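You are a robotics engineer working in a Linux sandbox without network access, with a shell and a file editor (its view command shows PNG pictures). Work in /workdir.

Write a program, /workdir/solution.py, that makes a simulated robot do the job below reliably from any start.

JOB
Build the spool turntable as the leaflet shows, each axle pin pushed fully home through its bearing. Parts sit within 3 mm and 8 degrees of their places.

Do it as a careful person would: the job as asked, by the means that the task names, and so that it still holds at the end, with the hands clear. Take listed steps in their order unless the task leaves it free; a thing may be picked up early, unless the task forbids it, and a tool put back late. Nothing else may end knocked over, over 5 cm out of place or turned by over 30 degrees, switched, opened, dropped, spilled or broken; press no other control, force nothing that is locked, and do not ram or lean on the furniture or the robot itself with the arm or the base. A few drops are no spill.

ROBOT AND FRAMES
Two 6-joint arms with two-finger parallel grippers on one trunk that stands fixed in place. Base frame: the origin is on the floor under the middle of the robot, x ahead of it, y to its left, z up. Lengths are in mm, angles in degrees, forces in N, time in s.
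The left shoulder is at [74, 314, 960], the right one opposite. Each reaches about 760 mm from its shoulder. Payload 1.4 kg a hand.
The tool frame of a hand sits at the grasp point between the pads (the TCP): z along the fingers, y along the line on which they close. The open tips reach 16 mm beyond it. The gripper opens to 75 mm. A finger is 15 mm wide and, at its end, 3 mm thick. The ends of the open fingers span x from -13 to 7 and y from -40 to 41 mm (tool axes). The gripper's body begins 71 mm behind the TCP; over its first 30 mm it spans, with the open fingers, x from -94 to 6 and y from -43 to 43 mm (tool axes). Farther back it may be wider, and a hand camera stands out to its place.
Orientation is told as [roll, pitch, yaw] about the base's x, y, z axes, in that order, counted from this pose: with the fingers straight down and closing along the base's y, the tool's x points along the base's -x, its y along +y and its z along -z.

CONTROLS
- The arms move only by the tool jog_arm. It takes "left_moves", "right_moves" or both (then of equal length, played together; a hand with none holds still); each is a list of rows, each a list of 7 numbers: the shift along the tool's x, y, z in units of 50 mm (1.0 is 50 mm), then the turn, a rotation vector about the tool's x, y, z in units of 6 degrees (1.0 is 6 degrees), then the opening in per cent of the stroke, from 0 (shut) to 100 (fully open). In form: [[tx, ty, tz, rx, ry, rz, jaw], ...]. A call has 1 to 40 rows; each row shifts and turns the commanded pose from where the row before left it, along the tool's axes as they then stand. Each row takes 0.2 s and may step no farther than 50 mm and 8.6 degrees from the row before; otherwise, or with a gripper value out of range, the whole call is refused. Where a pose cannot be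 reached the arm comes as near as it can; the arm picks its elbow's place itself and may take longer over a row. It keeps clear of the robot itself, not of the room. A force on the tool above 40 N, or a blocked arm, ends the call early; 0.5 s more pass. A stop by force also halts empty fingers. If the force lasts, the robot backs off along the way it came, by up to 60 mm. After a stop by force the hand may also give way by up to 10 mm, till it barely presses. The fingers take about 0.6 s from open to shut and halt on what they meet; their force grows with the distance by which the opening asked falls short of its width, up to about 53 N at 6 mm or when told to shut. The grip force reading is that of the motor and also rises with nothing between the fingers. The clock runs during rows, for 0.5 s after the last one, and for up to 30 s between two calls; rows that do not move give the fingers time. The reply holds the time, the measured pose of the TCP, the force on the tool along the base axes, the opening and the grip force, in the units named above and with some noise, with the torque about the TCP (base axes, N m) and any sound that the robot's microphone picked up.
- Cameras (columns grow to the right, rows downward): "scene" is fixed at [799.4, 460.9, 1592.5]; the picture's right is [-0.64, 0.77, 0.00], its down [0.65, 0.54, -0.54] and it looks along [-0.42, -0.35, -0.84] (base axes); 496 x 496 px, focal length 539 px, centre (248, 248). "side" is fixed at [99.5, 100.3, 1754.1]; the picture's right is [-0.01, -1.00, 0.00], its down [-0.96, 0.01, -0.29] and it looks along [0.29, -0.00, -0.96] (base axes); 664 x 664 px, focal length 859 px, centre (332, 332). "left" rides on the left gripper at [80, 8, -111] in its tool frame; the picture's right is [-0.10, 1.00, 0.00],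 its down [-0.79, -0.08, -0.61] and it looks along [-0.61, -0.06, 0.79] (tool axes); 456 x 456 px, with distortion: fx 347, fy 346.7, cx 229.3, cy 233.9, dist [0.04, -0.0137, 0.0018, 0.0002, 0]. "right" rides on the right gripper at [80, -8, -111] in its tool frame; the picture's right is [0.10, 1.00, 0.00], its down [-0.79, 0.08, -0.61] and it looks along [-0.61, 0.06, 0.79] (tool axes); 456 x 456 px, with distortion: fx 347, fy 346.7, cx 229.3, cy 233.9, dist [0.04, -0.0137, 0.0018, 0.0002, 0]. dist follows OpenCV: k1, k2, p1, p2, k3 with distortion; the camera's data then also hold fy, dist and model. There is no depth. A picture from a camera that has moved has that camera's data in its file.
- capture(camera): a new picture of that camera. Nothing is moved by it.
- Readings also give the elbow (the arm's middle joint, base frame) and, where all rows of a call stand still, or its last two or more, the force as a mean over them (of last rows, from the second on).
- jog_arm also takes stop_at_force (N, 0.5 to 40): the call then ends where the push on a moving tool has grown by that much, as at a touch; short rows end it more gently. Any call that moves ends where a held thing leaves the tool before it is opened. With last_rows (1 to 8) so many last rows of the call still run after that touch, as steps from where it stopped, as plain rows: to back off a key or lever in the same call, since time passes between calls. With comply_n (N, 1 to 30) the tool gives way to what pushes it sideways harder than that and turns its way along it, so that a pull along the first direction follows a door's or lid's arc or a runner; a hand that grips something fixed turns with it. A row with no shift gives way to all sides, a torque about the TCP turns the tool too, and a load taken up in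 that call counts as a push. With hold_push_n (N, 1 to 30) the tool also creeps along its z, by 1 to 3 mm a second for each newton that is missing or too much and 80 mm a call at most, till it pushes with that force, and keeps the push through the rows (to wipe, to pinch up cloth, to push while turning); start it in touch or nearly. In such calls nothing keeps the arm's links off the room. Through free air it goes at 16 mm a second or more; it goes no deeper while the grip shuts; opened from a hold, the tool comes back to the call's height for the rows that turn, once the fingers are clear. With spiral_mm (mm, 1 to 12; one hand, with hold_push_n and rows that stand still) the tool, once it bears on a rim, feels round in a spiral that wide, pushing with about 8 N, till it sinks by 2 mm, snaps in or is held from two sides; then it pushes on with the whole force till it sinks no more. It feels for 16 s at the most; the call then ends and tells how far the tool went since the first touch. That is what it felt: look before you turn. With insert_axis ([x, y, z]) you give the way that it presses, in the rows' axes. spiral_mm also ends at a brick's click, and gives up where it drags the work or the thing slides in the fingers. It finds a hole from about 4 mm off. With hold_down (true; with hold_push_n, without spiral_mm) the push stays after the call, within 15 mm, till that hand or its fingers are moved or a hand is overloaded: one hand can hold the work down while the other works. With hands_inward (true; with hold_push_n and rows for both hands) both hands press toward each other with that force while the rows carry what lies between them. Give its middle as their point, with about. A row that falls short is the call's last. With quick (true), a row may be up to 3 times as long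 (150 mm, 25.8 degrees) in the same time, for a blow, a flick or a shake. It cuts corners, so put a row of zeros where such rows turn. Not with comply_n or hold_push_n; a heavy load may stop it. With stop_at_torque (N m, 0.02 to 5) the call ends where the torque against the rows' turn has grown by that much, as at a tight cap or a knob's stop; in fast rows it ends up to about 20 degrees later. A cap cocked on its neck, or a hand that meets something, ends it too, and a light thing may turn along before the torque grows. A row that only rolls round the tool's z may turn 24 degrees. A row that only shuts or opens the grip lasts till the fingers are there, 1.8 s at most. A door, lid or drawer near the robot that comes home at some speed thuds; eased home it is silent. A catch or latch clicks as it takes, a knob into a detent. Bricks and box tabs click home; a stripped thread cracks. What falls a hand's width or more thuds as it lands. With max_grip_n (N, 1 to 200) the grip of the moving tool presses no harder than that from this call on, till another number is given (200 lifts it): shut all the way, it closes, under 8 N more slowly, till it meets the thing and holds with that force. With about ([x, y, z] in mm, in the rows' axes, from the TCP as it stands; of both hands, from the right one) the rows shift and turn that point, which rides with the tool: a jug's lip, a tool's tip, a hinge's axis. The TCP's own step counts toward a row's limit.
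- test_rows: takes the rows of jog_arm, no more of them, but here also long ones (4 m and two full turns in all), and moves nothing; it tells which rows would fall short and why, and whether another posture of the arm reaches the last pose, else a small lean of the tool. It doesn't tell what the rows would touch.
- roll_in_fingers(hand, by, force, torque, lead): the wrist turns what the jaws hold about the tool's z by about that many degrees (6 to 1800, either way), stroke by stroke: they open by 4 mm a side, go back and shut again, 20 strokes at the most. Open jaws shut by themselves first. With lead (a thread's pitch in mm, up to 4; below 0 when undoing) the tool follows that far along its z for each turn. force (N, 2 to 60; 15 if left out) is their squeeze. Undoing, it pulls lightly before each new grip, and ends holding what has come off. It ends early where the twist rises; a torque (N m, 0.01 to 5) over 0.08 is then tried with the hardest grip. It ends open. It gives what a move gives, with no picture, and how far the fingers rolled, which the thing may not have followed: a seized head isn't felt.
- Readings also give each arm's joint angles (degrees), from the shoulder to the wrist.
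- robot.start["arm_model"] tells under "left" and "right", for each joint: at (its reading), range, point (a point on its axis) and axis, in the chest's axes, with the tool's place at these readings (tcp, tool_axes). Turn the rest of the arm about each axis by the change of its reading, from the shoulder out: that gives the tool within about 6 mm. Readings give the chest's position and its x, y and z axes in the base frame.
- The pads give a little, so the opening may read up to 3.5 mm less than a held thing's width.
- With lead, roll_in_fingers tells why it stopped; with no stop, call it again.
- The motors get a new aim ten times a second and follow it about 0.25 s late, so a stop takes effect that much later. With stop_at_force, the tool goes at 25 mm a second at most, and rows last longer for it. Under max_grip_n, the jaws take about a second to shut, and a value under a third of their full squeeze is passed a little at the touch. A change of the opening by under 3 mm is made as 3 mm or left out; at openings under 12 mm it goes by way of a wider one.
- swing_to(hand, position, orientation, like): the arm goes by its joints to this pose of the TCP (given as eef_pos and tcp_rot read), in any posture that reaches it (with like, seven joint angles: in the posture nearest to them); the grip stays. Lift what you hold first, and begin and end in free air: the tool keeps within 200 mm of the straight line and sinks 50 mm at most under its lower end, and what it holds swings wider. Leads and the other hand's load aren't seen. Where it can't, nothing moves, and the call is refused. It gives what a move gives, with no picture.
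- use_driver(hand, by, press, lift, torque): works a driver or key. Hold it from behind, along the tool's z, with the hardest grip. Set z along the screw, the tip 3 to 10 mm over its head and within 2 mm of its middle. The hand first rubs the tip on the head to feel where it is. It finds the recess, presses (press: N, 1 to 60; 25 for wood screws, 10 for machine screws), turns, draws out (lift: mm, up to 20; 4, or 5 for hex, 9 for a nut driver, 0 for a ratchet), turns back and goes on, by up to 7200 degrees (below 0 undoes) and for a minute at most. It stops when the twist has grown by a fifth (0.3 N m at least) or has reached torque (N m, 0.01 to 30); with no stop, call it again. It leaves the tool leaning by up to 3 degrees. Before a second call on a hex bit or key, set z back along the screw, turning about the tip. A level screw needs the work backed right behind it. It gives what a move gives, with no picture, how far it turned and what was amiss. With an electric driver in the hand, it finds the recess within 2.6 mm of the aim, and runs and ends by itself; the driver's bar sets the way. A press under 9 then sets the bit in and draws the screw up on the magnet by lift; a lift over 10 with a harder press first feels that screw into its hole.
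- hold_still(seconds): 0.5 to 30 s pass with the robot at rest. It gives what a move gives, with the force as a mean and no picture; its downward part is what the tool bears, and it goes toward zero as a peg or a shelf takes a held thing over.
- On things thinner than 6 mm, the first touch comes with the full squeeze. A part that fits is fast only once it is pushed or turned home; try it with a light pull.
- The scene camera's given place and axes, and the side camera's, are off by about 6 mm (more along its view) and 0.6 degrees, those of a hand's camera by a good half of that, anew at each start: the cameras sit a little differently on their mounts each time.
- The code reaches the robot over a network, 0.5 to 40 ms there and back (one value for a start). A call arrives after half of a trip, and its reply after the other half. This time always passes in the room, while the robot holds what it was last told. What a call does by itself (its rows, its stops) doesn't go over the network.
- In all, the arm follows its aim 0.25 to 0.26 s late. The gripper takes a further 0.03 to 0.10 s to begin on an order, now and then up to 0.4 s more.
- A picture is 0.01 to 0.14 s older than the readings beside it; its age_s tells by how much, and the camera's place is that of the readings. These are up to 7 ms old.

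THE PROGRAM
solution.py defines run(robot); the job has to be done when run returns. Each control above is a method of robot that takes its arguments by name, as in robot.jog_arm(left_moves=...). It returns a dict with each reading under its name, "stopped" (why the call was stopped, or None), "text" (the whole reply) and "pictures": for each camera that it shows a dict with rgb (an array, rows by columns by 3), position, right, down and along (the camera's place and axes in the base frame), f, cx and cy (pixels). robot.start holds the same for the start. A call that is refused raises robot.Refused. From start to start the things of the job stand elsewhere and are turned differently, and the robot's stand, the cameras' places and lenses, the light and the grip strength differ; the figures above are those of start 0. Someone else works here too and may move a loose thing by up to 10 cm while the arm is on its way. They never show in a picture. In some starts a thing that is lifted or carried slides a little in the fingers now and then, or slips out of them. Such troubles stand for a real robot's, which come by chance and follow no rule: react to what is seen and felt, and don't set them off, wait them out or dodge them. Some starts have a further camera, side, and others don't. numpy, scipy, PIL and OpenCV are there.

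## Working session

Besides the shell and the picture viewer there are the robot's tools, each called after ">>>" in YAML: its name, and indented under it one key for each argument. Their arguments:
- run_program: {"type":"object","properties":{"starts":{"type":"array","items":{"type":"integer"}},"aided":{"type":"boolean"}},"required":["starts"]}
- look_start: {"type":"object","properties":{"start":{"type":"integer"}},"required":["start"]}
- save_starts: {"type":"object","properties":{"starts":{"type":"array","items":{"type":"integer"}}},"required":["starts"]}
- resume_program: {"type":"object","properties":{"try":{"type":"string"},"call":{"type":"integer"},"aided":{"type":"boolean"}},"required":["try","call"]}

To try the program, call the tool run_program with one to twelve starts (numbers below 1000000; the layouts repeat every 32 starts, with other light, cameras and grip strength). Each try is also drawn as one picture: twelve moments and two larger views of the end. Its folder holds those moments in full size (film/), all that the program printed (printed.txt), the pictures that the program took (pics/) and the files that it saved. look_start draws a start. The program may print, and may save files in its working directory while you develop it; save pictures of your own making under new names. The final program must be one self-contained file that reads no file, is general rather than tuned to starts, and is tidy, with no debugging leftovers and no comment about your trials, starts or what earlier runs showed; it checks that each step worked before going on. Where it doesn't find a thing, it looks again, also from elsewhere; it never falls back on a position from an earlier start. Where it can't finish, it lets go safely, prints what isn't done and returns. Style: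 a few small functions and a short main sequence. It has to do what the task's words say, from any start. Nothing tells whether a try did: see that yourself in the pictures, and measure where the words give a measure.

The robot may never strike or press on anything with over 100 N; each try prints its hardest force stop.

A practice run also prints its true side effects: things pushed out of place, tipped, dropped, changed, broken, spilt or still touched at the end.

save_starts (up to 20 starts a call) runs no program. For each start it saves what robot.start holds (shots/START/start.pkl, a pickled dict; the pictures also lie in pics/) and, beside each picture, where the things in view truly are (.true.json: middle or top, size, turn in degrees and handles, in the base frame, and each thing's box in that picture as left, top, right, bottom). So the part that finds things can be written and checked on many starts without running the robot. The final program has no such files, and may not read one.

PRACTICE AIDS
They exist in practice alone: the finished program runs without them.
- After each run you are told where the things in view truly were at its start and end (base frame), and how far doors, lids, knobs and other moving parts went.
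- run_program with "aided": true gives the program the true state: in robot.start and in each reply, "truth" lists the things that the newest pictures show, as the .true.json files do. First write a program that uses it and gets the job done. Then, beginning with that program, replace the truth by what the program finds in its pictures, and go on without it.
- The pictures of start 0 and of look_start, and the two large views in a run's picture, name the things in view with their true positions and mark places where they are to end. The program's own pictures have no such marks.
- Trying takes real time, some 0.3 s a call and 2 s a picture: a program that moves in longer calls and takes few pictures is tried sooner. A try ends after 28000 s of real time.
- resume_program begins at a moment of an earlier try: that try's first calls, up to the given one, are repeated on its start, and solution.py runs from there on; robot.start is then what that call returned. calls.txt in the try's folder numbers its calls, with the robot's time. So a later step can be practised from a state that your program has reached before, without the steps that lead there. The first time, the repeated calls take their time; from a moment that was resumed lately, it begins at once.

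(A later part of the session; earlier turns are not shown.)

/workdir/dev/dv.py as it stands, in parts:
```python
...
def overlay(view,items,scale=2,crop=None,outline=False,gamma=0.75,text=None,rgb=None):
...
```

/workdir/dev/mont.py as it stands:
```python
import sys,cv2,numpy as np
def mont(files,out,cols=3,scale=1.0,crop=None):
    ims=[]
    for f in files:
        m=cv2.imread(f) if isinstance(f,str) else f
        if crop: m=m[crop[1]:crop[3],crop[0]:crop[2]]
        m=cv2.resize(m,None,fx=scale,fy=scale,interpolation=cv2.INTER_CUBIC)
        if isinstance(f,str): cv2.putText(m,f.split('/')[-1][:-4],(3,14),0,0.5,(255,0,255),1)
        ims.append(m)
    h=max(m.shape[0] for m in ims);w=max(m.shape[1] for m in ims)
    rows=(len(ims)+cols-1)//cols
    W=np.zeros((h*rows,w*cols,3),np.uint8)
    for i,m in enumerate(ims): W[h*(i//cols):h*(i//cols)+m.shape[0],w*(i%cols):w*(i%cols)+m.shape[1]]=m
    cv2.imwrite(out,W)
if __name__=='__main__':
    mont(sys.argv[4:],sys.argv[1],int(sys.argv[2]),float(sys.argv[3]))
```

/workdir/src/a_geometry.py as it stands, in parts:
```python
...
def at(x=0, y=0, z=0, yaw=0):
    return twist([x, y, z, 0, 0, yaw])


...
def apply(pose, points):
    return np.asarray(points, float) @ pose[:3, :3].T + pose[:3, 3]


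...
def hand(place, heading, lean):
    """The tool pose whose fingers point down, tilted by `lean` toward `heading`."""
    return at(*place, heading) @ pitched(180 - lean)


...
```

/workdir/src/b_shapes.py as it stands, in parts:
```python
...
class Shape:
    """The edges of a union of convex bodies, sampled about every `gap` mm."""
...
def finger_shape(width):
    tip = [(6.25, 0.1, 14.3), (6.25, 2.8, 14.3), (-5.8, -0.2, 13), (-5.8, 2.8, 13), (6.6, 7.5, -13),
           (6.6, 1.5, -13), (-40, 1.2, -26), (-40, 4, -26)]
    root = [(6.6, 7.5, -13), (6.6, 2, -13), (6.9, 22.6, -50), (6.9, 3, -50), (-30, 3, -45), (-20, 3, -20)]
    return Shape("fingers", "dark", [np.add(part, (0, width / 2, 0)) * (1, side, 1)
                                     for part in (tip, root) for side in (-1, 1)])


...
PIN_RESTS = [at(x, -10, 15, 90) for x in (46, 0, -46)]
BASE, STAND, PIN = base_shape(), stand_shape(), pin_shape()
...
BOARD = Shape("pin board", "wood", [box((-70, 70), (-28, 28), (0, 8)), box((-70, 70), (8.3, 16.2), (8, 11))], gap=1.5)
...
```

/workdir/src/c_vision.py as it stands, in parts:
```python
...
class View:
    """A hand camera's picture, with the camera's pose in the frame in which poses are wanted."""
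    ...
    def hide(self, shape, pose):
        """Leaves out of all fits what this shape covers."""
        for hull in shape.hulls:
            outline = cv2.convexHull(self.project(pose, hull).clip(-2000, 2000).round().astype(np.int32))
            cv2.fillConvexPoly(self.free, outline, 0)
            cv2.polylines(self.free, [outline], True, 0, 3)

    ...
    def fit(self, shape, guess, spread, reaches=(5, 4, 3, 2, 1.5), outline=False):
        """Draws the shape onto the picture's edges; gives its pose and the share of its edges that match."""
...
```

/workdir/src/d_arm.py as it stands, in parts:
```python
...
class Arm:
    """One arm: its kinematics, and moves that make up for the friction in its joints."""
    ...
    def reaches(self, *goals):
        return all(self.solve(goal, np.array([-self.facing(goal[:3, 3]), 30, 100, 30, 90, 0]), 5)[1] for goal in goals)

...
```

```bash
cd /workdir; ls runs | tail; cat runs/013_start0/trace.txt | cut -c1-170 | sed -n 1,230p; cat dev/dv.py
```

```text
011_start15
011_start19
011_start2
011_start21
011_start22
011_start26
011_start28
011_start4
012_start0
013_start0
[3]   discover platter [ 549.5 -205.5  739.4    2.3   -3.1   -0.6]
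[6]   discover base [437.9  36.6 735.   -1.6   0.7 108.6]
[6]   discover bearing stand [506.5 247.9 736.8   1.8  -0.2 -87.4]
[6]   discover pin board [383.6 239.3 733.3   1.2  -0.4 -75.2]
[6] == set_base ['left', 'right']
[6] == shift_base ['left', array([0., 0., 0.]), np.float64(37.0)]
[7]   grip left 34 -> 33.5 0.0
[9]   track base q0.75 [435.9  31.5 734.7  -1.4   1.6 108.7] moved [-4.1  3.6 -0.3  0.2  0.8  0.1]
[11]   track base q0.79 [434.   31.6 734.5  -1.4   1.5 108.7] moved [ 0.7  1.8 -0.1 -0.  -0.1  0. ]
[12]   nudge from [-0.8 -0.4  0.4  0.1 -0.   0.1]
[12]   nudged to [-0.8 -0.4  0.4  0.1 -0.   0.1]
[13]   track base q0.78 [433.4  31.  734.2  -1.4   1.5 108.6] moved [-0.4  0.7 -0.3  0.  -0.  -0.1]
[13]   steered [-1.2  0.3  0.2  0.1 -0.  -0. ] lean 17
[14]   grip left 0 -> 12.9 23.0
[16]   grip left 34 -> 33.9 0.0
[18]   track base q0.77 [433.1  31.  734.9  -0.1   2.1 144.5] moved [-2.1 -1.7  0.3 -0.1  0.3  0.2]
[18] == pick ['left', 'upright bearing', 'bearing stand', '', '', '']
[19]   grip left 25 -> 25.0 0.0
[21]   track bearing stand q0.66 [503.1 251.6 732.2   1.5   0.1 -87.2] moved [-3.9 -3.4 -4.5 -0.4  0.3  0.2]
[23]   track bearing stand q0.61 [501.9 251.3 732.2   1.7   0.3 -87. ] moved [ 0.3 -1.2 -0.   0.2  0.2  0.2]
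[24]   nudge from [-1.1 -0.2 -0.7  0.1  0.   0.1]
[29]   nudged to [ 0.8  0.  -0.3 -0.1 -0.2  0.4]
[30]   track bearing stand q0.58 [501.2 250.1 732.4   1.6   0.4 -87.2] moved [ 1.1 -0.7  0.3 -0.   0.1 -0.2]
[30]   steered [-0.  -1.2 -0.1 -0.  -0.1  0.3] lean 17
[31]   grip left 0 -> 6.2 53.5
[32] == place_wheel ['left', '']
[34]   held upright bearing q0.74 [ -0.5  -0.  -17.4  -0.1  14.9   0.2] w 6.2
[34]   track base q0.75 [434.9  30.4 735.5  -0.2   2.4 144.4] moved [-1.9 -0.6  0.6 -0.1  0.3 -0.1]
[36]   held upright bearing q0.81 [ -0.2   0.1 -17.8  -0.4  14.9  -0. ] w 6.2
[36]   track base q0.77 [433.8  31.8 735.3  -0.3   2.4 144.5] moved [ 1.7 -0.5 -0.1 -0.1 -0.   0.1]
[37]   nudge from [-0.7 -0.4  0.8  0.   0.1  0.2]
[40]   nudged to [-0.1  0.6  0.5  0.8 -0.   0.6]
[41]   held upright bearing q0.70 [ -0.4   0.2 -17.7  -0.3  15.   -0.1] w 6.2
[41]   track base q0.80 [432.4  30.1 735.5  -0.3   2.4 144.3] moved [ 0.2  2.2  0.2  0.  -0.  -0.2]
[41]   nudge from [ 0.1  2.8  0.6  0.8 -0.   0.4]
[42]   nudged to [ 0.   0.3  0.4  0.2 -0.   0.2]
[43]   held upright bearing q0.55 [ -0.5   0.4 -17.5  -0.   15.    0.1] w 6.2
[43]   track base q0.79 [432.1  29.7 735.6  -0.2   2.4 144.2] moved [-0.   0.5  0.1  0.1  0.  -0. ]
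[43]   steered [0.2 0.8 0.4 0.3 0.  0.1] lean 15
[45]   grip left 22 -> 22.2 0.2
[47]   track base q0.77 [433.9  30.3 735.5  -0.2   2.4 144.2] moved [-1.1 -1.5 -0.2 -0.  -0.  -0.1]
[47] == pick ['left', 'upright bearing', 'bearing stand', '', '', '']
[48]   grip left 25 -> 25.4 0.1
[50]   track bearing stand q0.66 [502.7 253.7 731.9   1.6   0.5 -87.2] moved [-3.5  1.7 -0.5 -0.   0.1 -0. ]
[52]   track bearing stand q0.62 [501.  253.1 731.6   1.6   0.5 -87.3] moved [ 0.5 -1.8 -0.3  0.  -0.  -0. ]
[53]   nudge from [ 0.  -0.1 -0.4 -0.   0.2  0.1]
[53]   nudged to [ 0.  -0.1 -0.4 -0.   0.2  0.1]
[54]   track bearing stand q0.61 [500.4 252.9 731.8   1.5   0.3 -87.5] moved [ 0.2 -0.5  0.2 -0.1 -0.2 -0.2]
[54]   steered [-0.4 -0.3 -0.3 -0.2  0.3 -0.1] lean 17
[55]   grip left 0 -> 6.2 53.1
[56] == place_wheel ['left', '']
[58]   held upright bearing q0.68 [ -0.9   0.  -17.7  -0.3  15.3  -0.3] w 6.2
[58]   track base q0.72 [435.1  33.7 733.   -0.5   2.  144.3] moved [ 1.1 -3.5 -2.4 -0.3 -0.4  0.1]
[60]   held upright bearing q0.85 [ -1.    0.  -17.5  -0.6  15.4  -0.5] w 6.2
[60]   track base q0.75 [433.4  33.9 732.9  -0.5   2.  144.3] moved [ 1.6  0.8 -0.1 -0.  -0.1 -0. ]
[61]   nudge from [-0.6  1.9 -2.4  0.3 -0.1  0.1]
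[67]   nudged to [-0.4  1.9  0.6  0.7  0.2  0. ]
[68]   held upright bearing q0.68 [ -0.9   0.3 -17.7  -0.6  15.4  -0.8] w 6.2
[68]   track base q0.77 [432.6  33.7 733.   -0.6   2.  144.2] moved [ 0.5  0.6  0.1 -0.   0.  -0. ]
[68]   nudge from [-1.5  2.1  1.   0.7  0.1 -0. ]
[74]   nudged to [ 0.1  0.1  1.5  0.5 -0.4 -0.1]
[75]   held upright bearing q0.79 [ -1.    0.2 -17.5  -0.9  15.4  -1. ] w 6.2
[75]   track base q0.76 [433.   34.1 733.2  -0.5   2.1 144.4] moved [-0.1 -0.5  0.1  0.1  0.1  0.1]
[75]   nudge from [ 0.7  0.2  1.4  0.4 -0.4  0.1]
[81]   nudged to [-0.  -0.2  1.4  0.3 -0.2  0.3]
[82]   held upright bearing q0.77 [ -1.1   1.  -17.7  -0.8  15.4  -1.3] w 6.2
[82]   track base q0.77 [433.1  34.2 733.1  -0.5   2.  144.3] moved [ 0.  -0.1 -0.1  0.  -0.  -0.1]
[82]   nudge from [-0.8 -0.2  1.5  0.3 -0.2  0.3]
[88]   nudged to [-0.4  0.5  1.3  0.5 -0.4  0.3]
[89]   held upright bearing q0.71 [ -1.    1.9 -17.7  -0.8  15.4  -1.6] w 6.2
[89]   track base q0.77 [433.5  34.3 733.2  -0.6   2.1 144.4] moved [-0.3 -0.3  0.  -0.1  0.   0.1]
[89]   nudge from [-0.8  0.6  1.5  0.5 -0.5  0.4]
[95]   nudged to [-0.4  0.4  1.4  0.5 -0.7 -0.6]
[96]   held upright bearing q0.63 [ -0.8   2.4 -17.7  -0.8  15.4  -1.7] w 6.2
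[96]   track base q0.76 [433.6  34.5 733.1  -0.6   2.  144.5] moved [ 0.1 -0.2 -0.  -0.  -0.   0. ]
[96]   nudge from [-0.8  0.7  1.3  0.5 -0.7 -0.6]
[102]   nudged to [-0.   0.   1.3  0.5 -0.6 -0.1]
[103]   held upright bearing q0.58 [ -1.    2.7 -17.6  -0.9  15.4  -1.8] w 6.2
[103]   track base q0.76 [433.1  34.2 733.2  -0.6   2.  144.3] moved [ 0.2  0.5  0.1  0.   0.  -0.1]
[103]   nudge from [-0.9 -0.3  1.3  0.5 -0.6 -0.2]
[106]   nudged to [ 0.2  0.1 -0.1  0.8 -0.9  0.2]
[107]   held upright bearing q0.25 [ -0.9   2.8 -17.6  -0.9  15.4  -1.8] w 6.2
[107]   track base q0.76 [433.4  33.9 733.1  -0.5   2.1 144.4] moved [-0.4  0.1 -0.1  0.   0.   0.1]
[107]   steered [ 0.3 -0.2 -0.2  0.8 -0.8  0.3] lean 17
[109]   grip left 22 -> 22.2 0.0
[111]   track base q0.73 [435.2  33.4 733.4  -0.4   2.1 144.4] moved [-1.8 -0.7  0.2  0.1  0.1 -0. ]
[111] == pick ['left', 'upright bearing', 'bearing stand', '', '', '']
[112]   grip left 25 -> 25.4 0.0
[114]   track bearing stand q0.68 [501.9 256.  730.8   1.5   0.6 -87.3] moved [-3.1  1.6 -1.1 -0.   0.3  0.1]
[116]   track bearing stand q0.65 [500.4 254.9 731.    1.7   0.5 -87.5] moved [ 1.  -1.5  0.3  0.1 -0.1 -0.1]
[117]   nudge from [ 1.   0.6  1.2  0.1 -0.3 -0.1]
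[118]   nudged to [ 0.2  0.2 -0.6 -0.1 -0.1  0.4]
[119]   track bearing stand q0.68 [500.  254.5 730.9   1.6   0.6 -87.6] moved [ 0.4 -0.5 -0.1 -0.1  0.1 -0.1]
[119]   steered [-0.1 -0.3 -0.7 -0.1  0.   0.3] lean 17
[120]   grip left 0 -> 6.2 52.7
[121] == place_wheel ['left', '']
[123]   held upright bearing q0.75 [ -0.6  -0.1 -18.   -0.3  15.1  -0. ] w 6.2
[123]   track base q0.71 [433.3  30.1 734.7   0.1   2.  144.4] moved [-0.4  3.8  1.4  0.5 -0.1  0. ]
[125]   held upright bearing q0.74 [ -0.7   0.  -18.   -0.4  15.2  -0.3] w 6.2
[125]   track base q0.73 [431.3  30.  734.5   0.2   2.  144.4] moved [ 1.6  1.2 -0.2  0.1 -0.  -0.1]
[126]   nudge from [ 1.2  0.4  1.8  0.1 -0.  -0. ]
[128]   nudged to [ 0.4 -0.1 -0.2 -0.3 -0.  -0.4]
[129]   held upright bearing q0.73 [ -0.9   0.3 -17.6  -0.3  15.2  -0.3] w 6.2
[129]   track base q0.75 [430.8  29.7 734.9   0.1   2.  144.3] moved [ 0.1  0.5  0.4 -0.1 -0.  -0. ]
[129]   nudge from [ 1.  -0.2 -0.2 -0.3  0.1 -0.5]
[131]   nudged to [ 0.2 -0.  -0.6 -0.2  0.2 -0.5]
[132]   held upright bearing q0.63 [ -1.1   0.1 -17.3  -0.5  15.2  -0.5] w 6.2
[132]   track base q0.73 [430.8  29.7 734.9   0.2   2.  144.3] moved [ 0.   0.   0.1  0.1 -0.   0. ]
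[132]   steered [ 0.1  0.2 -0.7 -0.2  0.2 -0.5] lean 17
[134]   grip left 22 -> 22.2 0.0
[136]   track base q0.70 [432.2  29.7 734.9   0.1   2.  144.4] moved [-1.2 -0.8 -0.1 -0.   0.   0.1]
[137]   grip left 30 -> 30.4 0.1
[137] CHECKPOINT
[137] == pick ['left', 'pin', 'pin board', '', '', '']
[138]   grip left 32 -> 30.4 0.0
[140]   track pin board q0.66 [379.  237.8 733.4   1.3  -0.7 -74.9] moved [ 0.3 -4.9  0.2  0.1 -0.3  0.3]
[142]   track pin board q0.58 [384.  236.6 730.4   3.1  -0.7 -75.3] moved [ 2.4  4.5 -3.1  1.8 -0.1 -0.4]
[143]   nudge from [-0.3 -0.4 -2.  -0.6 -0.   0.2]
[149]   nudged to [-2.7  0.7 -1.7 -0.   0.4 -0.5]
[150]   track pin board q0.61 [373.2 235.1 736.5  -0.1  -1.4 -74.8] moved [ -1.3 -10.5   6.7  -3.2  -0.6   0.5]
[151]   nudge from [-1.4  4.3 -0.9  1.  -0.1  0.1]
[154]   nudged to [ 0.8  0.4  0.1 -0.  -0.4 -0.3]
[155]   track pin board q0.58 [380.5 234.9 733.9   1.1  -0.9 -74.2] moved [ 2.1  7.  -2.7  1.3  0.5  0.6]
[156]   nudge from [ 2.5 -0.9  2.6 -0.4 -1.   0.6]
[162]   nudged to [ 0.4 -1.3  2.1 -0.5 -0.1 -0.2]
[163]   track pin board q0.59 [394.3 233.9 729.7   3.3  -1.4 -73.9] moved [ 4.7 12.9 -4.5  2.1 -0.5  0.2]
[164]   nudge from [-1.8 -0.3 -2.3 -0.3  0.5  0.3]
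[170]   nudged to [-2.7  0.3 -2.   0.2  0.7 -0.2]
[171]   track pin board q0.58 [401.  234.7 729.2   3.4  -1.3 -71.6] moved [ 1.   6.7 -0.9  0.2  0.2  2.3]
[172]   nudge from [ 3.4 -1.4 -2.1 -0.6 -0.8  0.5]
[178]   nudged to [-2.7  1.5 -1.6 -0.1  1.  -0.2]
[179]   track pin board q0.58 [407.2 234.7 728.6   3.3  -1.4 -70.7] moved [ 2.   5.7 -1.  -0.1 -0.   0.9]
[180]   nudge from [ 2.  -0.2 -2.1 -0.6 -0.3  0.1]
[186]   nudged to [-3.5  2.1 -1.9  0.2  1.  -0.4]
[187]   track pin board q0.57 [414.6 234.6 727.8   3.4  -1.4 -69.5] moved [ 2.6  6.9 -1.2  0.2  0.1  1.2]
[188]   nudge from [ 2.4 -0.7 -2.5 -0.3 -0.5  0.6]
[194]   nudged to [-4.2  2.9 -2.1  0.   1.2 -0.6]
[195]   track pin board q0.57 [423.2 234.1 727.1   3.4  -1.5 -68.5] moved [ 3.4  7.8 -1.3  0.  -0.   1. ]
[196]   nudge from [ 1.7  0.2 -2.3 -0.7 -0.5  0.5]
[202]   nudged to [-4.7  3.  -1.9  0.3  1.1 -0.7]
[203]   track pin board q0.56 [431.8 234.  726.3   3.4  -1.3 -66.8] moved [ 3.3  7.9 -1.3  0.   0.2  1.6]
[204]   nudge from [ 2.  -0.1 -3.  -0.5 -0.5  0.3]
[210]   nudged to [-5.6  3.3 -2.2  0.3  1.3 -0.7]
[211]   track pin board q0.56 [442.4 234.5 725.5   3.9  -1.4 -65.2] moved [ 3.7  9.8 -1.5  0.5  0.   1.6]
[212]   nudge from [ 2.8 -0.2 -3.  -0.4 -0.8  0.6]
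[218]   nudged to [-6.3  4.  -2.7  0.1  1.7 -0.9]
[218] TROUBLE in steer : the left hand did not get into line with the pin board
# offline helpers
import sys,glob,pickle,json,time
sys.path.insert(0,'dev')
for f in sorted(glob.glob('src/[a-d]_*.py')): exec(open(f).read())
from mont import mont
np.set_printoptions(suppress=True,linewidth=200,precision=2)
def toolpose(rep,h): return frame(Rotation.from_euler('xyz',rep[h+'_tcp_rot'],degrees=True).as_matrix(),rep[h+'_eef_pos'])@pitched(180)
def campose(p): return frame(Rotation.from_matrix(np.c_[p['right'],p['down'],p['along']]).as_matrix(),p['position'])
def pics(run):
    out=[]
    for e in pickle.load(open(run+'/log.pkl','rb')):
        if 'left_eef_pos' in e[1]: last=e[1]
        if e[0]=='cap':
            for c,p in e[1]['pictures'].items(): out.append((c,p,e[1].get('truth'),last))
    return out
def overlay(view,items,scale=2,crop=None,outline=False,gamma=0.75,text=None,rgb=None):
    m=(255*((view.image if rgb is None else rgb)[...,::-1].clip(0,255)/255.)**gamma).astype(np.uint8); x0=y0=0
    if crop is not None: x0,y0,x1,y1=[int(max(0,c)) for c in crop]; m=m[y0:y1,x0:x1]
    m=cv2.resize(m,None,fx=scale,fy=scale,interpolation=cv2.INTER_CUBIC)
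    for shape,T in items:
        i=shape.visible(apply(inv(T),view.pose[:3,3]),outline)
        if not len(i): continue
        px=view.project(T,shape.points[i]); fr=sample(view.free,px[None])[0]
        for u,f in zip((px-[x0,y0]+.5)*scale-.5,fr):
            if abs(u).max()<5000 and f>.99: cv2.circle(m,(int(u[0]*16),int(u[1]*16)),8,(255,0,255),-1,cv2.LINE_AA,4)
    if text: cv2.putText(m,text,(3,m.shape[0]-6),0,.5,(0,255,0),1)
    return m
def thing(tr,n): return [t for t in tr if t['name']==n]
NAMES={'base':'teal turntable base','bearing stand':'bearing stand','pin board':'pin board','platter':'orange spool platter'}
```

```bash
cd /workdir; ls runs/013_start0/ov | tr '\n' ' '; python3 dev/mont.py /tmp/a.jpg 2 0.8 runs/013_start0/ov/0140.jpg runs/013_start0/ov/0142.jpg runs/013_start0/ov/0150.jpg runs/013_start0/ov/0163.jpg; python3 dev/mont.py /tmp/b.jpg 2 0.8 runs/013_start0/ov/0060.jpg runs/013_start0/ov/0075.jpg runs/013_start0/ov/0096.jpg runs/013_start0/ov/0107.jpg
```

```text
0003.jpg 0006.jpg 0009.jpg 0011.jpg 0013.jpg 0018.jpg 0021.jpg 0023.jpg 0030.jpg 0034.jpg 0036.jpg 0041.jpg 0043.jpg 0047.jpg 0050.jpg 0052.jpg 0054.jpg 0058.jpg 0060.jpg 0068.jpg 0075.jpg 0082.jpg 0089.jpg 0096.jpg 0103.jpg 0107.jpg 0111.jpg 0114.jpg 0116.jpg 0119.jpg 0123.jpg 0125.jpg 0129.jpg 0132.jpg 0136.jpg 0140.jpg 0142.jpg 0150.jpg 0155.jpg 0163.jpg 0171.jpg 0179.jpg 0187.jpg 0195.jpg 0203.jpg 0211.jpg 
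```

View /tmp/a.jpg

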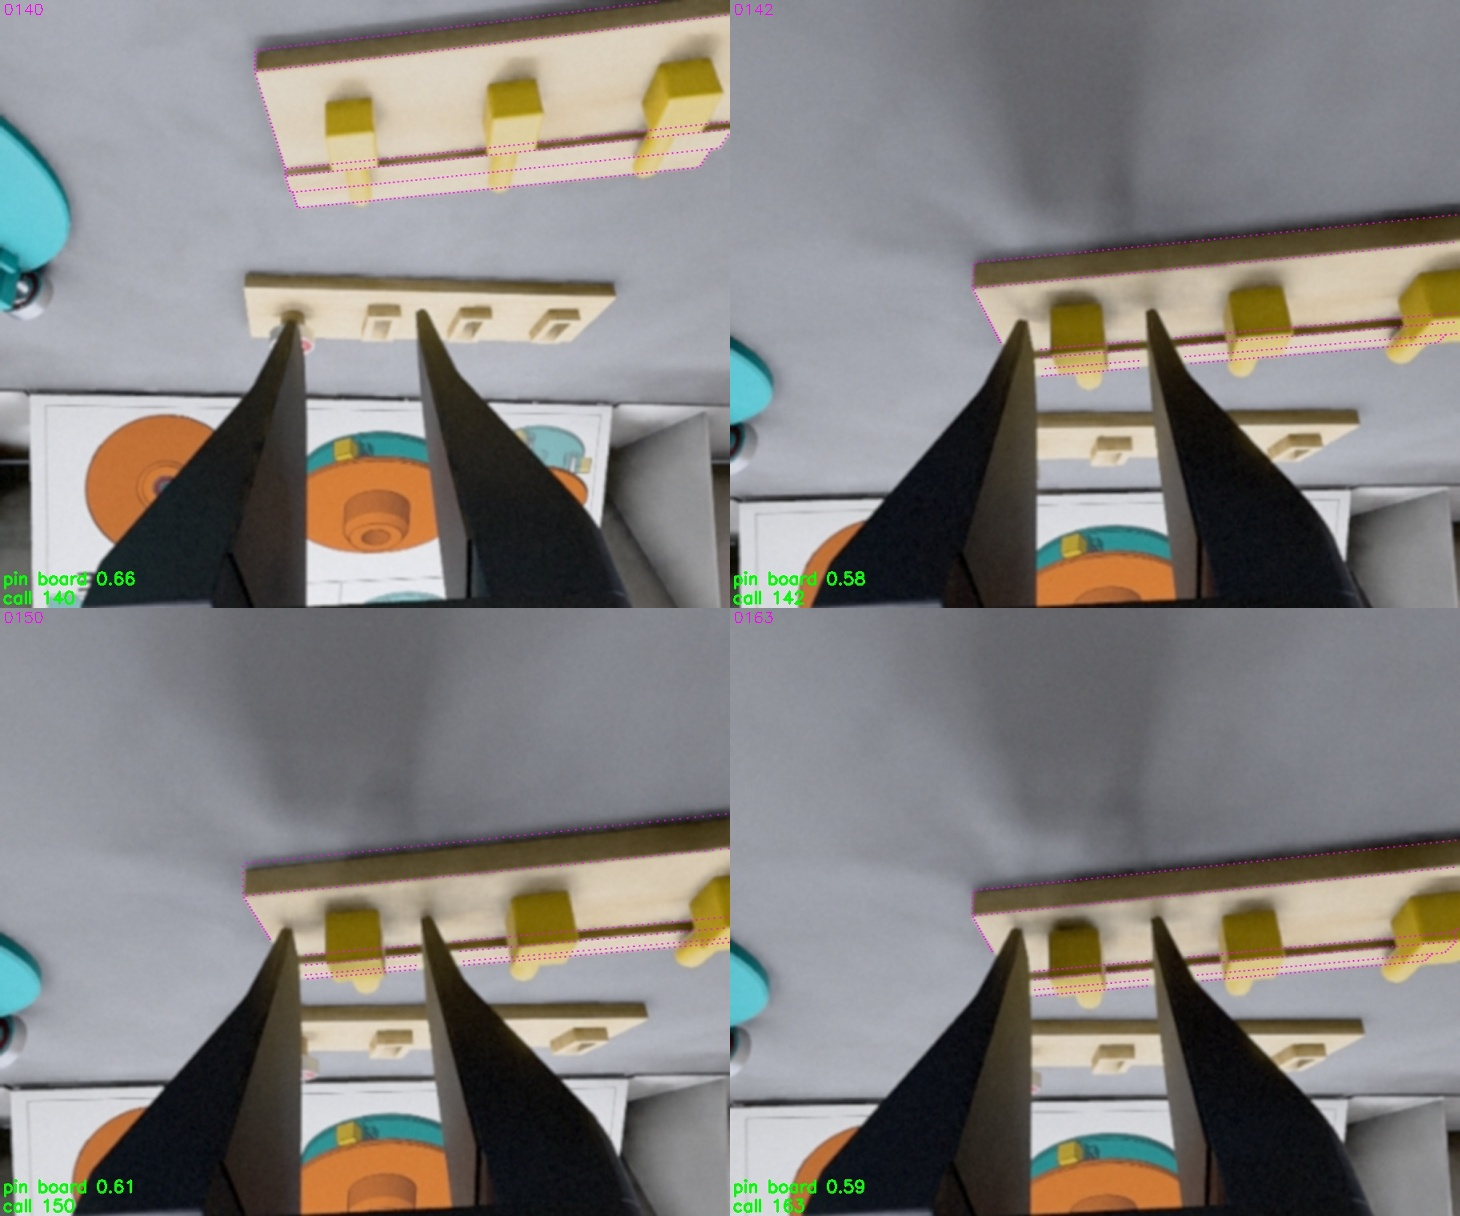

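View /tmp/b.jpg

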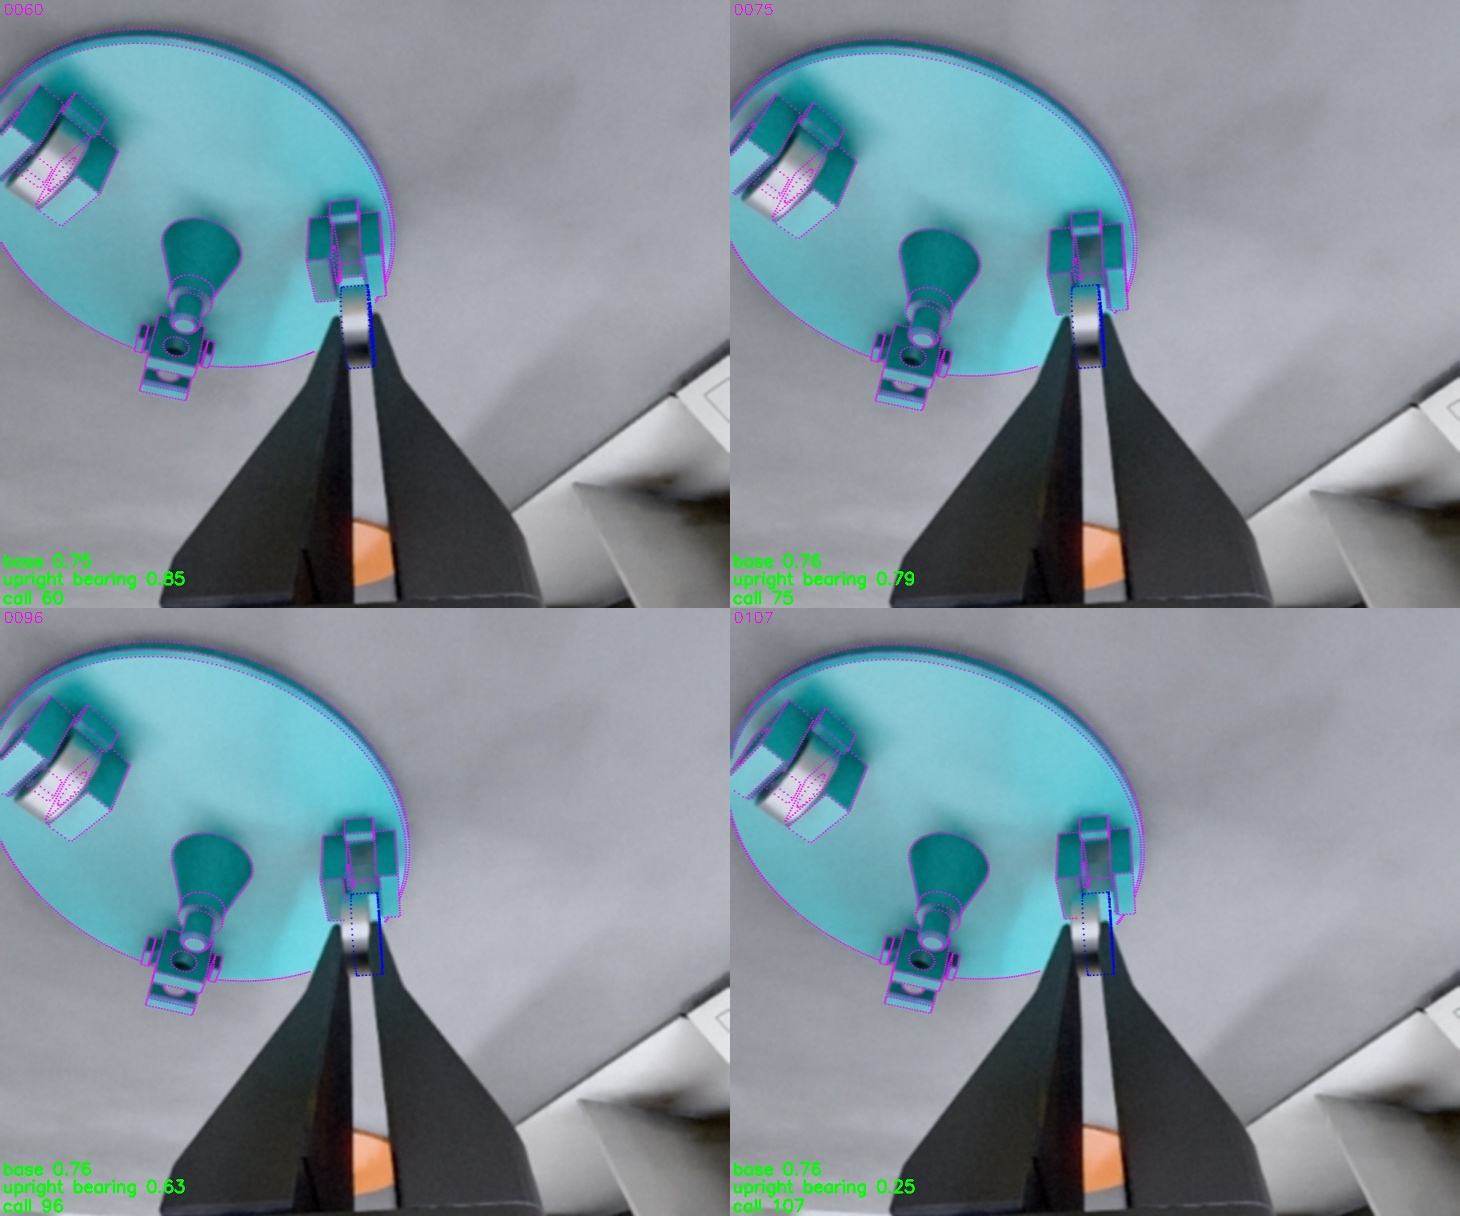

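```bash
cd /workdir; cat > /tmp/t.py <<'E'
exec(open('dev/dv.py').read())
run='runs/013_start0'
L=pickle.load(open(run+'/log.pkl','rb')); F=pickle.load(open(run+'/fits.pkl','rb'))
def pose6(T): return np.r_[T[:3,3],Rotation.from_matrix(T[:3,:3]).as_euler('xyz',degrees=True)].round(1)
t=time.time()
FULL=Shape('b','wood',BOARD.hulls+[apply(r,h) for r in PIN_RESTS for h in PIN.hulls],gap=1.0); print(time.time()-t,len(FULL.points))
ims=[]
for n,vp,tool,w,items in F:
    if not 139<n<190: continue
    p=L[n][1]['pictures']['left']; v=View(p,vp); v.free[365:]=0; v.hide(finger_shape(round(w)),tool)
    T=items[-1][1]
    out=[]
    for d in (-6,0,6):
        ray=T[:3,3]-vp[:3,3]; ray/=norm(ray)
        A,q=v.fit(FULL,at(*ray*d)@T,(10,10,10,3,3,5))
        out.append(A)
    tr_=L[n][1].get('truth')
    tip=apply(inv(A@PIN_RESTS[0])@tool,[4,0,14.5])
    print(n,pose6(T),pose6(out[0]),pose6(out[1]),pose6(out[2]),round(q,2),'tip in pin frame',tip)
    if n in(142,150): ims.append(overlay(v,[(FULL,A)],4,(130,120,456,240)))
cv2.imwrite('/tmp/a.jpg',np.vstack(ims))
E
python3 /tmp/t.py
```

```text
0.03180575370788574 3724
140 [379.  237.8 733.4   1.3  -0.7 -74.9] [378.7 237.7 733.6   1.2  -0.5 -74.7] [378.7 237.7 733.6   1.2  -0.5 -74.7] [378.8 237.7 733.5   1.2  -0.5 -74.7] 0.72 tip in pin frame [ 4.14 -1.14 59.81]
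142 [384.  236.6 730.4   3.1  -0.7 -75.3] [380.3 236.7 732.1   2.1  -1.3 -76.3] [381.4 236.9 731.6   2.4  -1.4 -76.4] [384.  237.2 730.3   3.2  -1.4 -76.4] 0.49 tip in pin frame [-8.97  2.9   1.02]
150 [373.2 235.1 736.5  -0.1  -1.4 -74.8] [369.7 232.5 738.4  -1.   -0.1 -72.4] [376.1 234.9 735.3   0.5  -0.2 -72.5] [381.1 236.9 733.    1.4  -1.6 -75.4] 0.49 tip in pin frame [ 2.05 -1.93 -5.05]
155 [380.5 234.9 733.9   1.1  -0.9 -74.2] [381.6 235.  733.3   1.4  -0.6 -73.4] [381.7 235.  733.3   1.4  -0.5 -73.4] [381.7 235.  733.2   1.4  -0.5 -73.4] 0.73 tip in pin frame [-12.74   2.66   1.51]
163 [394.3 233.9 729.7   3.3  -1.4 -73.9] [390.4 234.3 731.3   2.3  -1.6 -74.4] [392.9 234.5 730.3   3.   -2.  -75.2] [394.5 234.6 729.6   3.5  -2.5 -75.8] 0.47 tip in pin frame [-15.08   4.2   -0.59]
171 [401.  234.7 729.2   3.4  -1.3 -71.6] [398.5 235.3 730.1   2.8  -2.  -73. ] [400.1 235.6 729.4   3.2  -2.2 -73.4] [400.3 235.6 729.3   3.3  -2.3 -73.5] 0.51 tip in pin frame [-6.89 -0.36 -0.97]
179 [407.2 234.7 728.6   3.3  -1.4 -70.7] [405.3 234.9 729.3   2.9  -2.3 -72.4] [406.9 235.3 728.6   3.3  -2.4 -72.7] [406.9 235.3 728.6   3.3  -2.4 -72.6] 0.49 tip in pin frame [-5.26 -0.76 -1.33]
187 [414.6 234.6 727.8   3.4  -1.4 -69.5] [411.9 233.3 729.1   2.7  -1.5 -69.8] [413.4 235.  728.2   3.3  -2.6 -71.8] [413.6 235.  728.1   3.3  -2.7 -72.1] 0.48 tip in pin frame [-4.51 -0.95 -1.39]
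```

View /tmp/a.jpg

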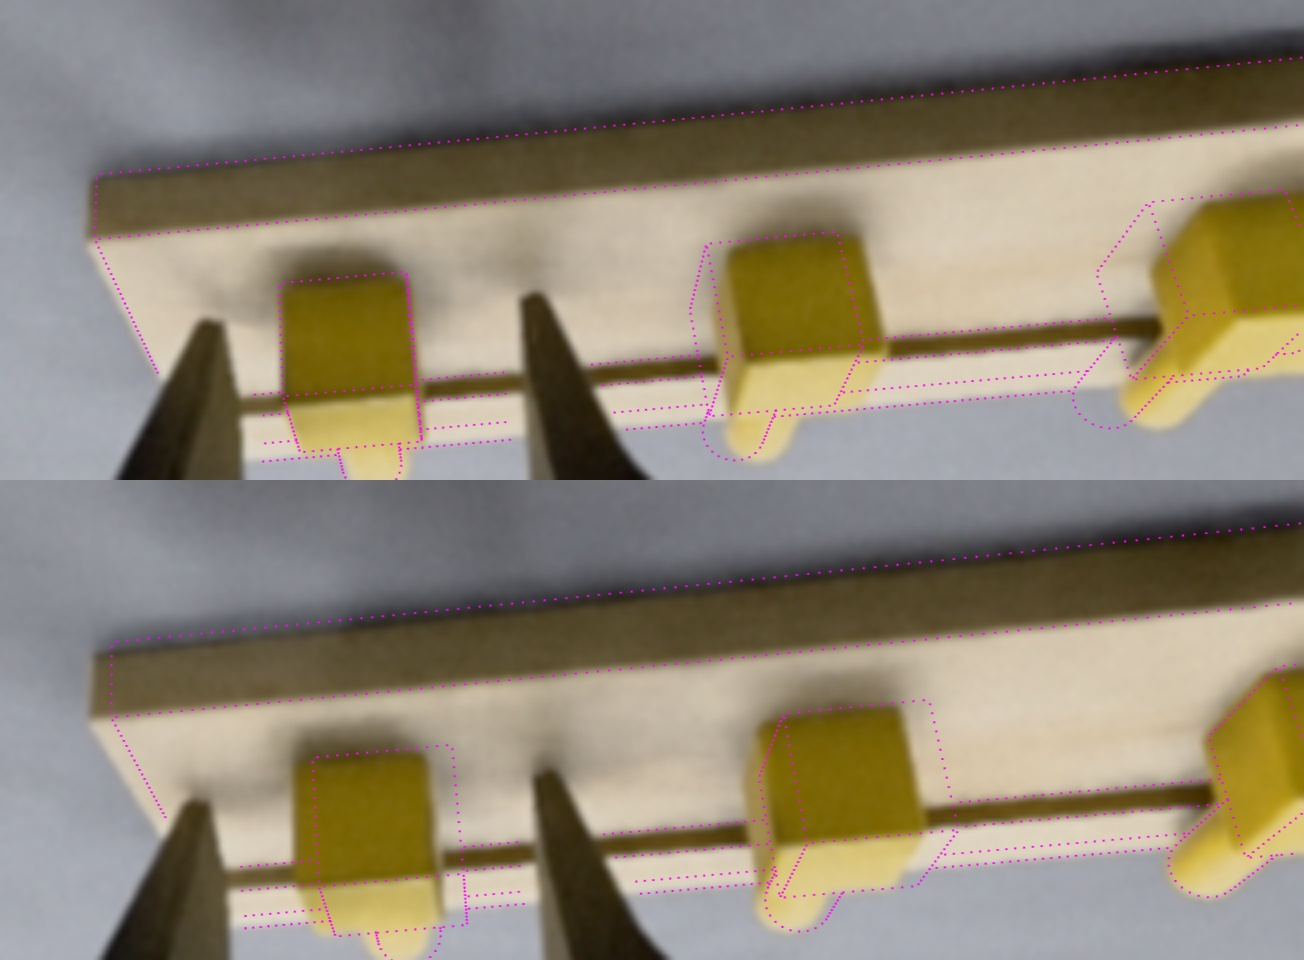

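```bash
cd /workdir; cat > /tmp/t.py <<'E'
exec(open('dev/dv.py').read())
run='runs/013_start0'
L=pickle.load(open(run+'/log.pkl','rb')); F=pickle.load(open(run+'/fits.pkl','rb'))
def pose6(T): return np.r_[T[:3,3],Rotation.from_matrix(T[:3,:3]).as_euler('xyz',degrees=True)].round(1)
FULL=Shape('b','wood',BOARD.hulls+[apply(r,h) for r in PIN_RESTS for h in PIN.hulls],gap=1.0)
ims=[]; A=None
for n,vp,tool,w,items in F:
    if not 139<n<190: continue
    p=L[n][1]['pictures']['left']; v=View(p,vp); v.free[365:]=0; v.hide(finger_shape(round(w)),tool)
    if A is None: A=items[-1][1]
    out=[]
    for d in (-6,0,6):
        for s in (-3,0,3):
            out.append(v.fit(FULL,A@at(s,d),(10,10,3,1,1,5),(8,6,4,3,2,1.5)))
    A,q=max(out,key=lambda f:f[1])
    tip=apply(inv(A@PIN_RESTS[0])@tool,[4,0,14.5])
    print(n,pose6(A),np.round([f[1] for f in out],2),'tip in pin frame',tip)
    if n in(142,150): ims.append(overlay(v,[(FULL,A)],4,(130,120,456,240)))
cv2.imwrite('/tmp/a.jpg',np.vstack(ims))
E
python3 /tmp/t.py
```

```text
140 [378.7 237.7 733.6   1.2  -0.6 -74.7] [0.35 0.34 0.35 0.72 0.71 0.72 0.39 0.4  0.39] tip in pin frame [ 4.19 -1.16 59.77]
142 [377.1 236.8 733.5   1.5  -0.5 -74.5] [0.7  0.7  0.7  0.7  0.7  0.7  0.36 0.37 0.37] tip in pin frame [-4.14  2.43 -2.21]
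150 [381.4 235.2 733.1   1.4  -0.7 -73.2] [0.19 0.25 0.28 0.4  0.69 0.7  0.45 0.7  0.7 ] tip in pin frame [ 0.38  0.32 -4.27]
155 [381.7 235.  733.3   1.4  -0.5 -73.4] [0.33 0.33 0.44 0.73 0.73 0.73 0.73 0.73 0.73] tip in pin frame [-12.69   2.66   1.49]
163 [385.2 234.3 733.5   1.4  -0.6 -72. ] [0.25 0.23 0.27 0.43 0.73 0.72 0.53 0.73 0.73] tip in pin frame [-9.31  3.94 -4.21]
171 [390.8 234.8 733.1   1.3  -0.8 -70. ] [0.21 0.32 0.28 0.52 0.68 0.67 0.52 0.67 0.68] tip in pin frame [-0.96 -1.26 -4.26]
179 [397.1 234.3 732.4   1.2  -0.8 -69.1] [0.21 0.23 0.33 0.42 0.69 0.7  0.44 0.7  0.7 ] tip in pin frame [ 0.91 -1.76 -4.59]
187 [403.3 233.8 732.2   1.1  -1.  -68.4] [0.21 0.32 0.34 0.31 0.5  0.71 0.43 0.7  0.7 ] tip in pin frame [ 1.97 -2.08 -4.74]
```

View /tmp/a.jpg

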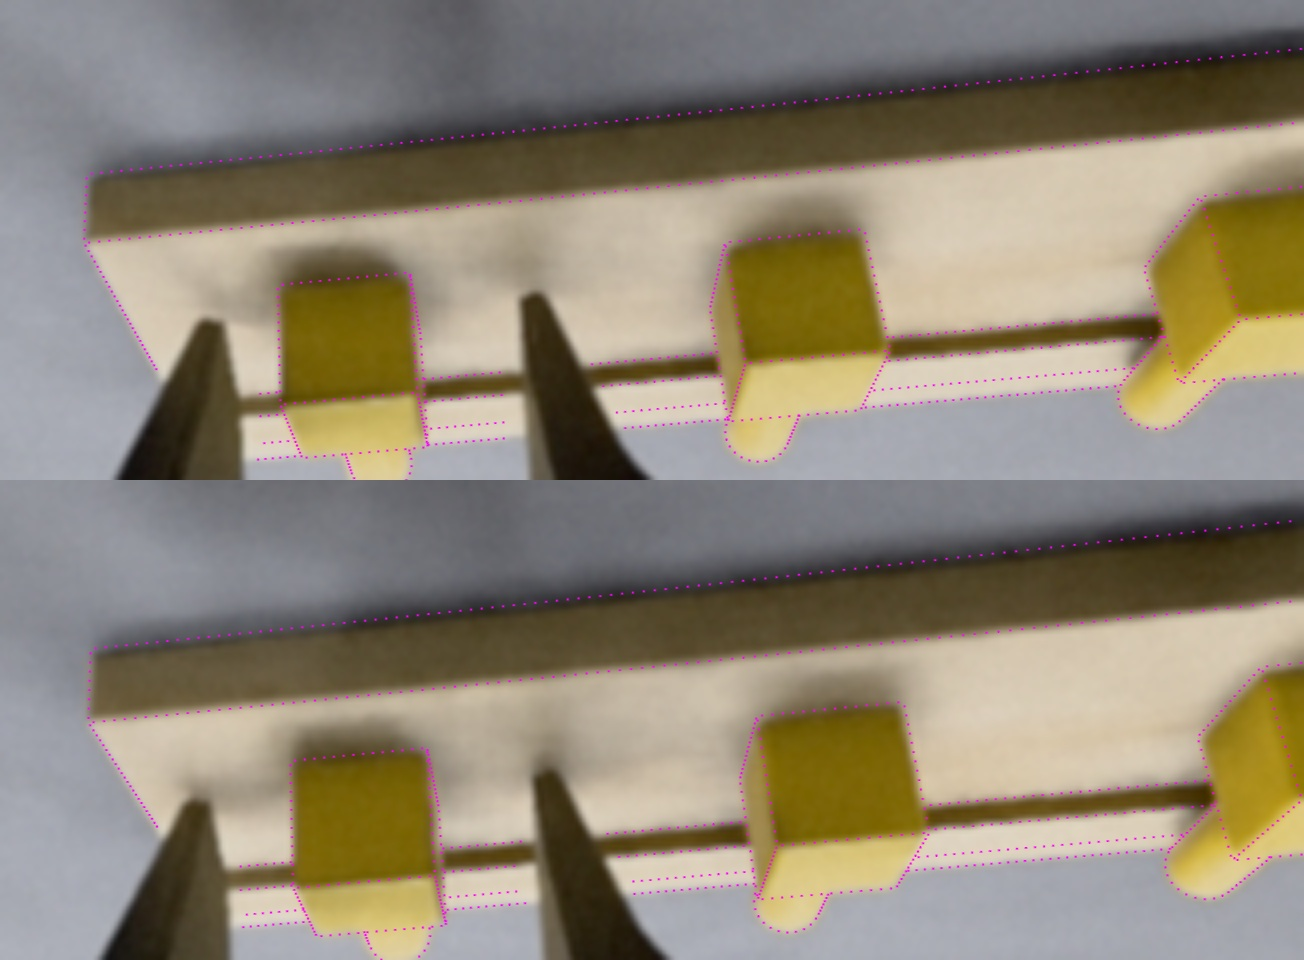

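```bash
cd /workdir; cat > /tmp/t.py <<'E'
exec(open('dev/dv.py').read())
S=pickle.load(open('shots/0/start.pkl','rb'))
class R: start=S
L,Rr=Arm(R,'left'),Arm(R,'right')
print(L.limits.T,Rr.limits.T,L.pivots[0])
def pinch(ahead, up, lean, heading=0): return at(yaw=heading) @ hand((ahead, 0, up), 0, lean) @ at(-4,0,-14.5)
for r in (250,300,350,400,450,500,550,600):
    print('r',r)
    for lean in (-30,-20,-10,0,10,20,30,40,50):
        print('  lean %3d'%lean,''.join('#' if Rr.reaches(at(Rr.pivots[0,0]+r,Rr.pivots[0,1],745)@pinch(0,0,lean,h),at(Rr.pivots[0,0]+r,Rr.pivots[0,1],830)@pinch(0,0,lean,h)) else '.' for h in range(-180,181,10)))
E
python3 /tmp/t.py
```

```text
[[-148.  -88.    2.  -88.    2. -118.]
 [ 173.  118.  175.   88.  178.  118.]] [[-148.  -88.    2.  -88.    2. -118.]
 [ 173.  118.  175.   88.  178.  118.]] [ 60.  300.  919.1]
r 250
  lean -30 .....###########################.....
  lean -20 .....###########################.....
  lean -10 ......#########################......
  lean   0 ......#########################......
  lean  10 .......#######################.......
  lean  20 ........#####################........
  lean  30 .........########...########.........
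  lean  40 .........#####.........#####.........
  lean  50 ..........####.........####..........
r 300
  lean -30 .....###########.....###########.....
  lean -20 .....###########################.....
  lean -10 ......#########################......
  lean   0 ......#########################......
  lean  10 .......#######################.......
  lean  20 ........#####################........
  lean  30 ........#####################........
  lean  40 .........###################.........
  lean  50 ..........#####.......#####..........
r 350
  lean -30 .....#########.........#########.....
  lean -20 ......#########################......
  lean -10 ......#########################......
  lean   0 ......#########################......
  lean  10 .......#######################.......
  lean  20 ........#####################........
  lean  30 ........#####################........
  lean  40 .........###################.........
  lean  50 ..........#################..........
r 400
  lean -30 ......######.............######......
  lean -20 ......########.........########......
  lean -10 ......#########################......
  lean   0 .......#######################.......
  lean  10 .......#######################.......
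  lean  20 ........#####################........
  lean  30 ........#####################........
  lean  40 .........###################.........
  lean  50 .........###################.........
r 450
  lean -30 ......#####...............#####......
  lean -20 ......#####...............#####......
  lean -10 ......#######...........#######......
  lean   0 .......#######################.......
  lean  10 .......#######################.......
  lean  20 ........#####################........
  lean  30 ........#####################........
  lean  40 .........###################.........
  lean  50 .........###################.........
r 500
  lean -30 ......###...................###......
  lean -20 ......####.................####......
  lean -10 ......####.................####......
  lean   0 .......####...............####.......
  lean  10 .......#######################.......
  lean  20 .........###################.........
  lean  30 .........###################.........
  lean  40 ..........#################..........
  lean  50 ..........#################..........
r 550
  lean -30 ......##.....................##......
  lean -20 ......##.....................##......
  lean -10 ......#.......................#......
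  lean   0 .....................................
  lean  10 .....................................
  lean  20 ..............#########..............
  lean  30 ............#############............
  lean  40 ...........###############...........
  lean  50 ...........###############...........
r 600
  lean -30 .....................................
  lean -20 .....................................
  lean -10 .....................................
  lean   0 .....................................
  lean  10 .....................................
  lean  20 .....................................
  lean  30 ................#####................
  lean  40 .............###########.............
  lean  50 ............#############............
```

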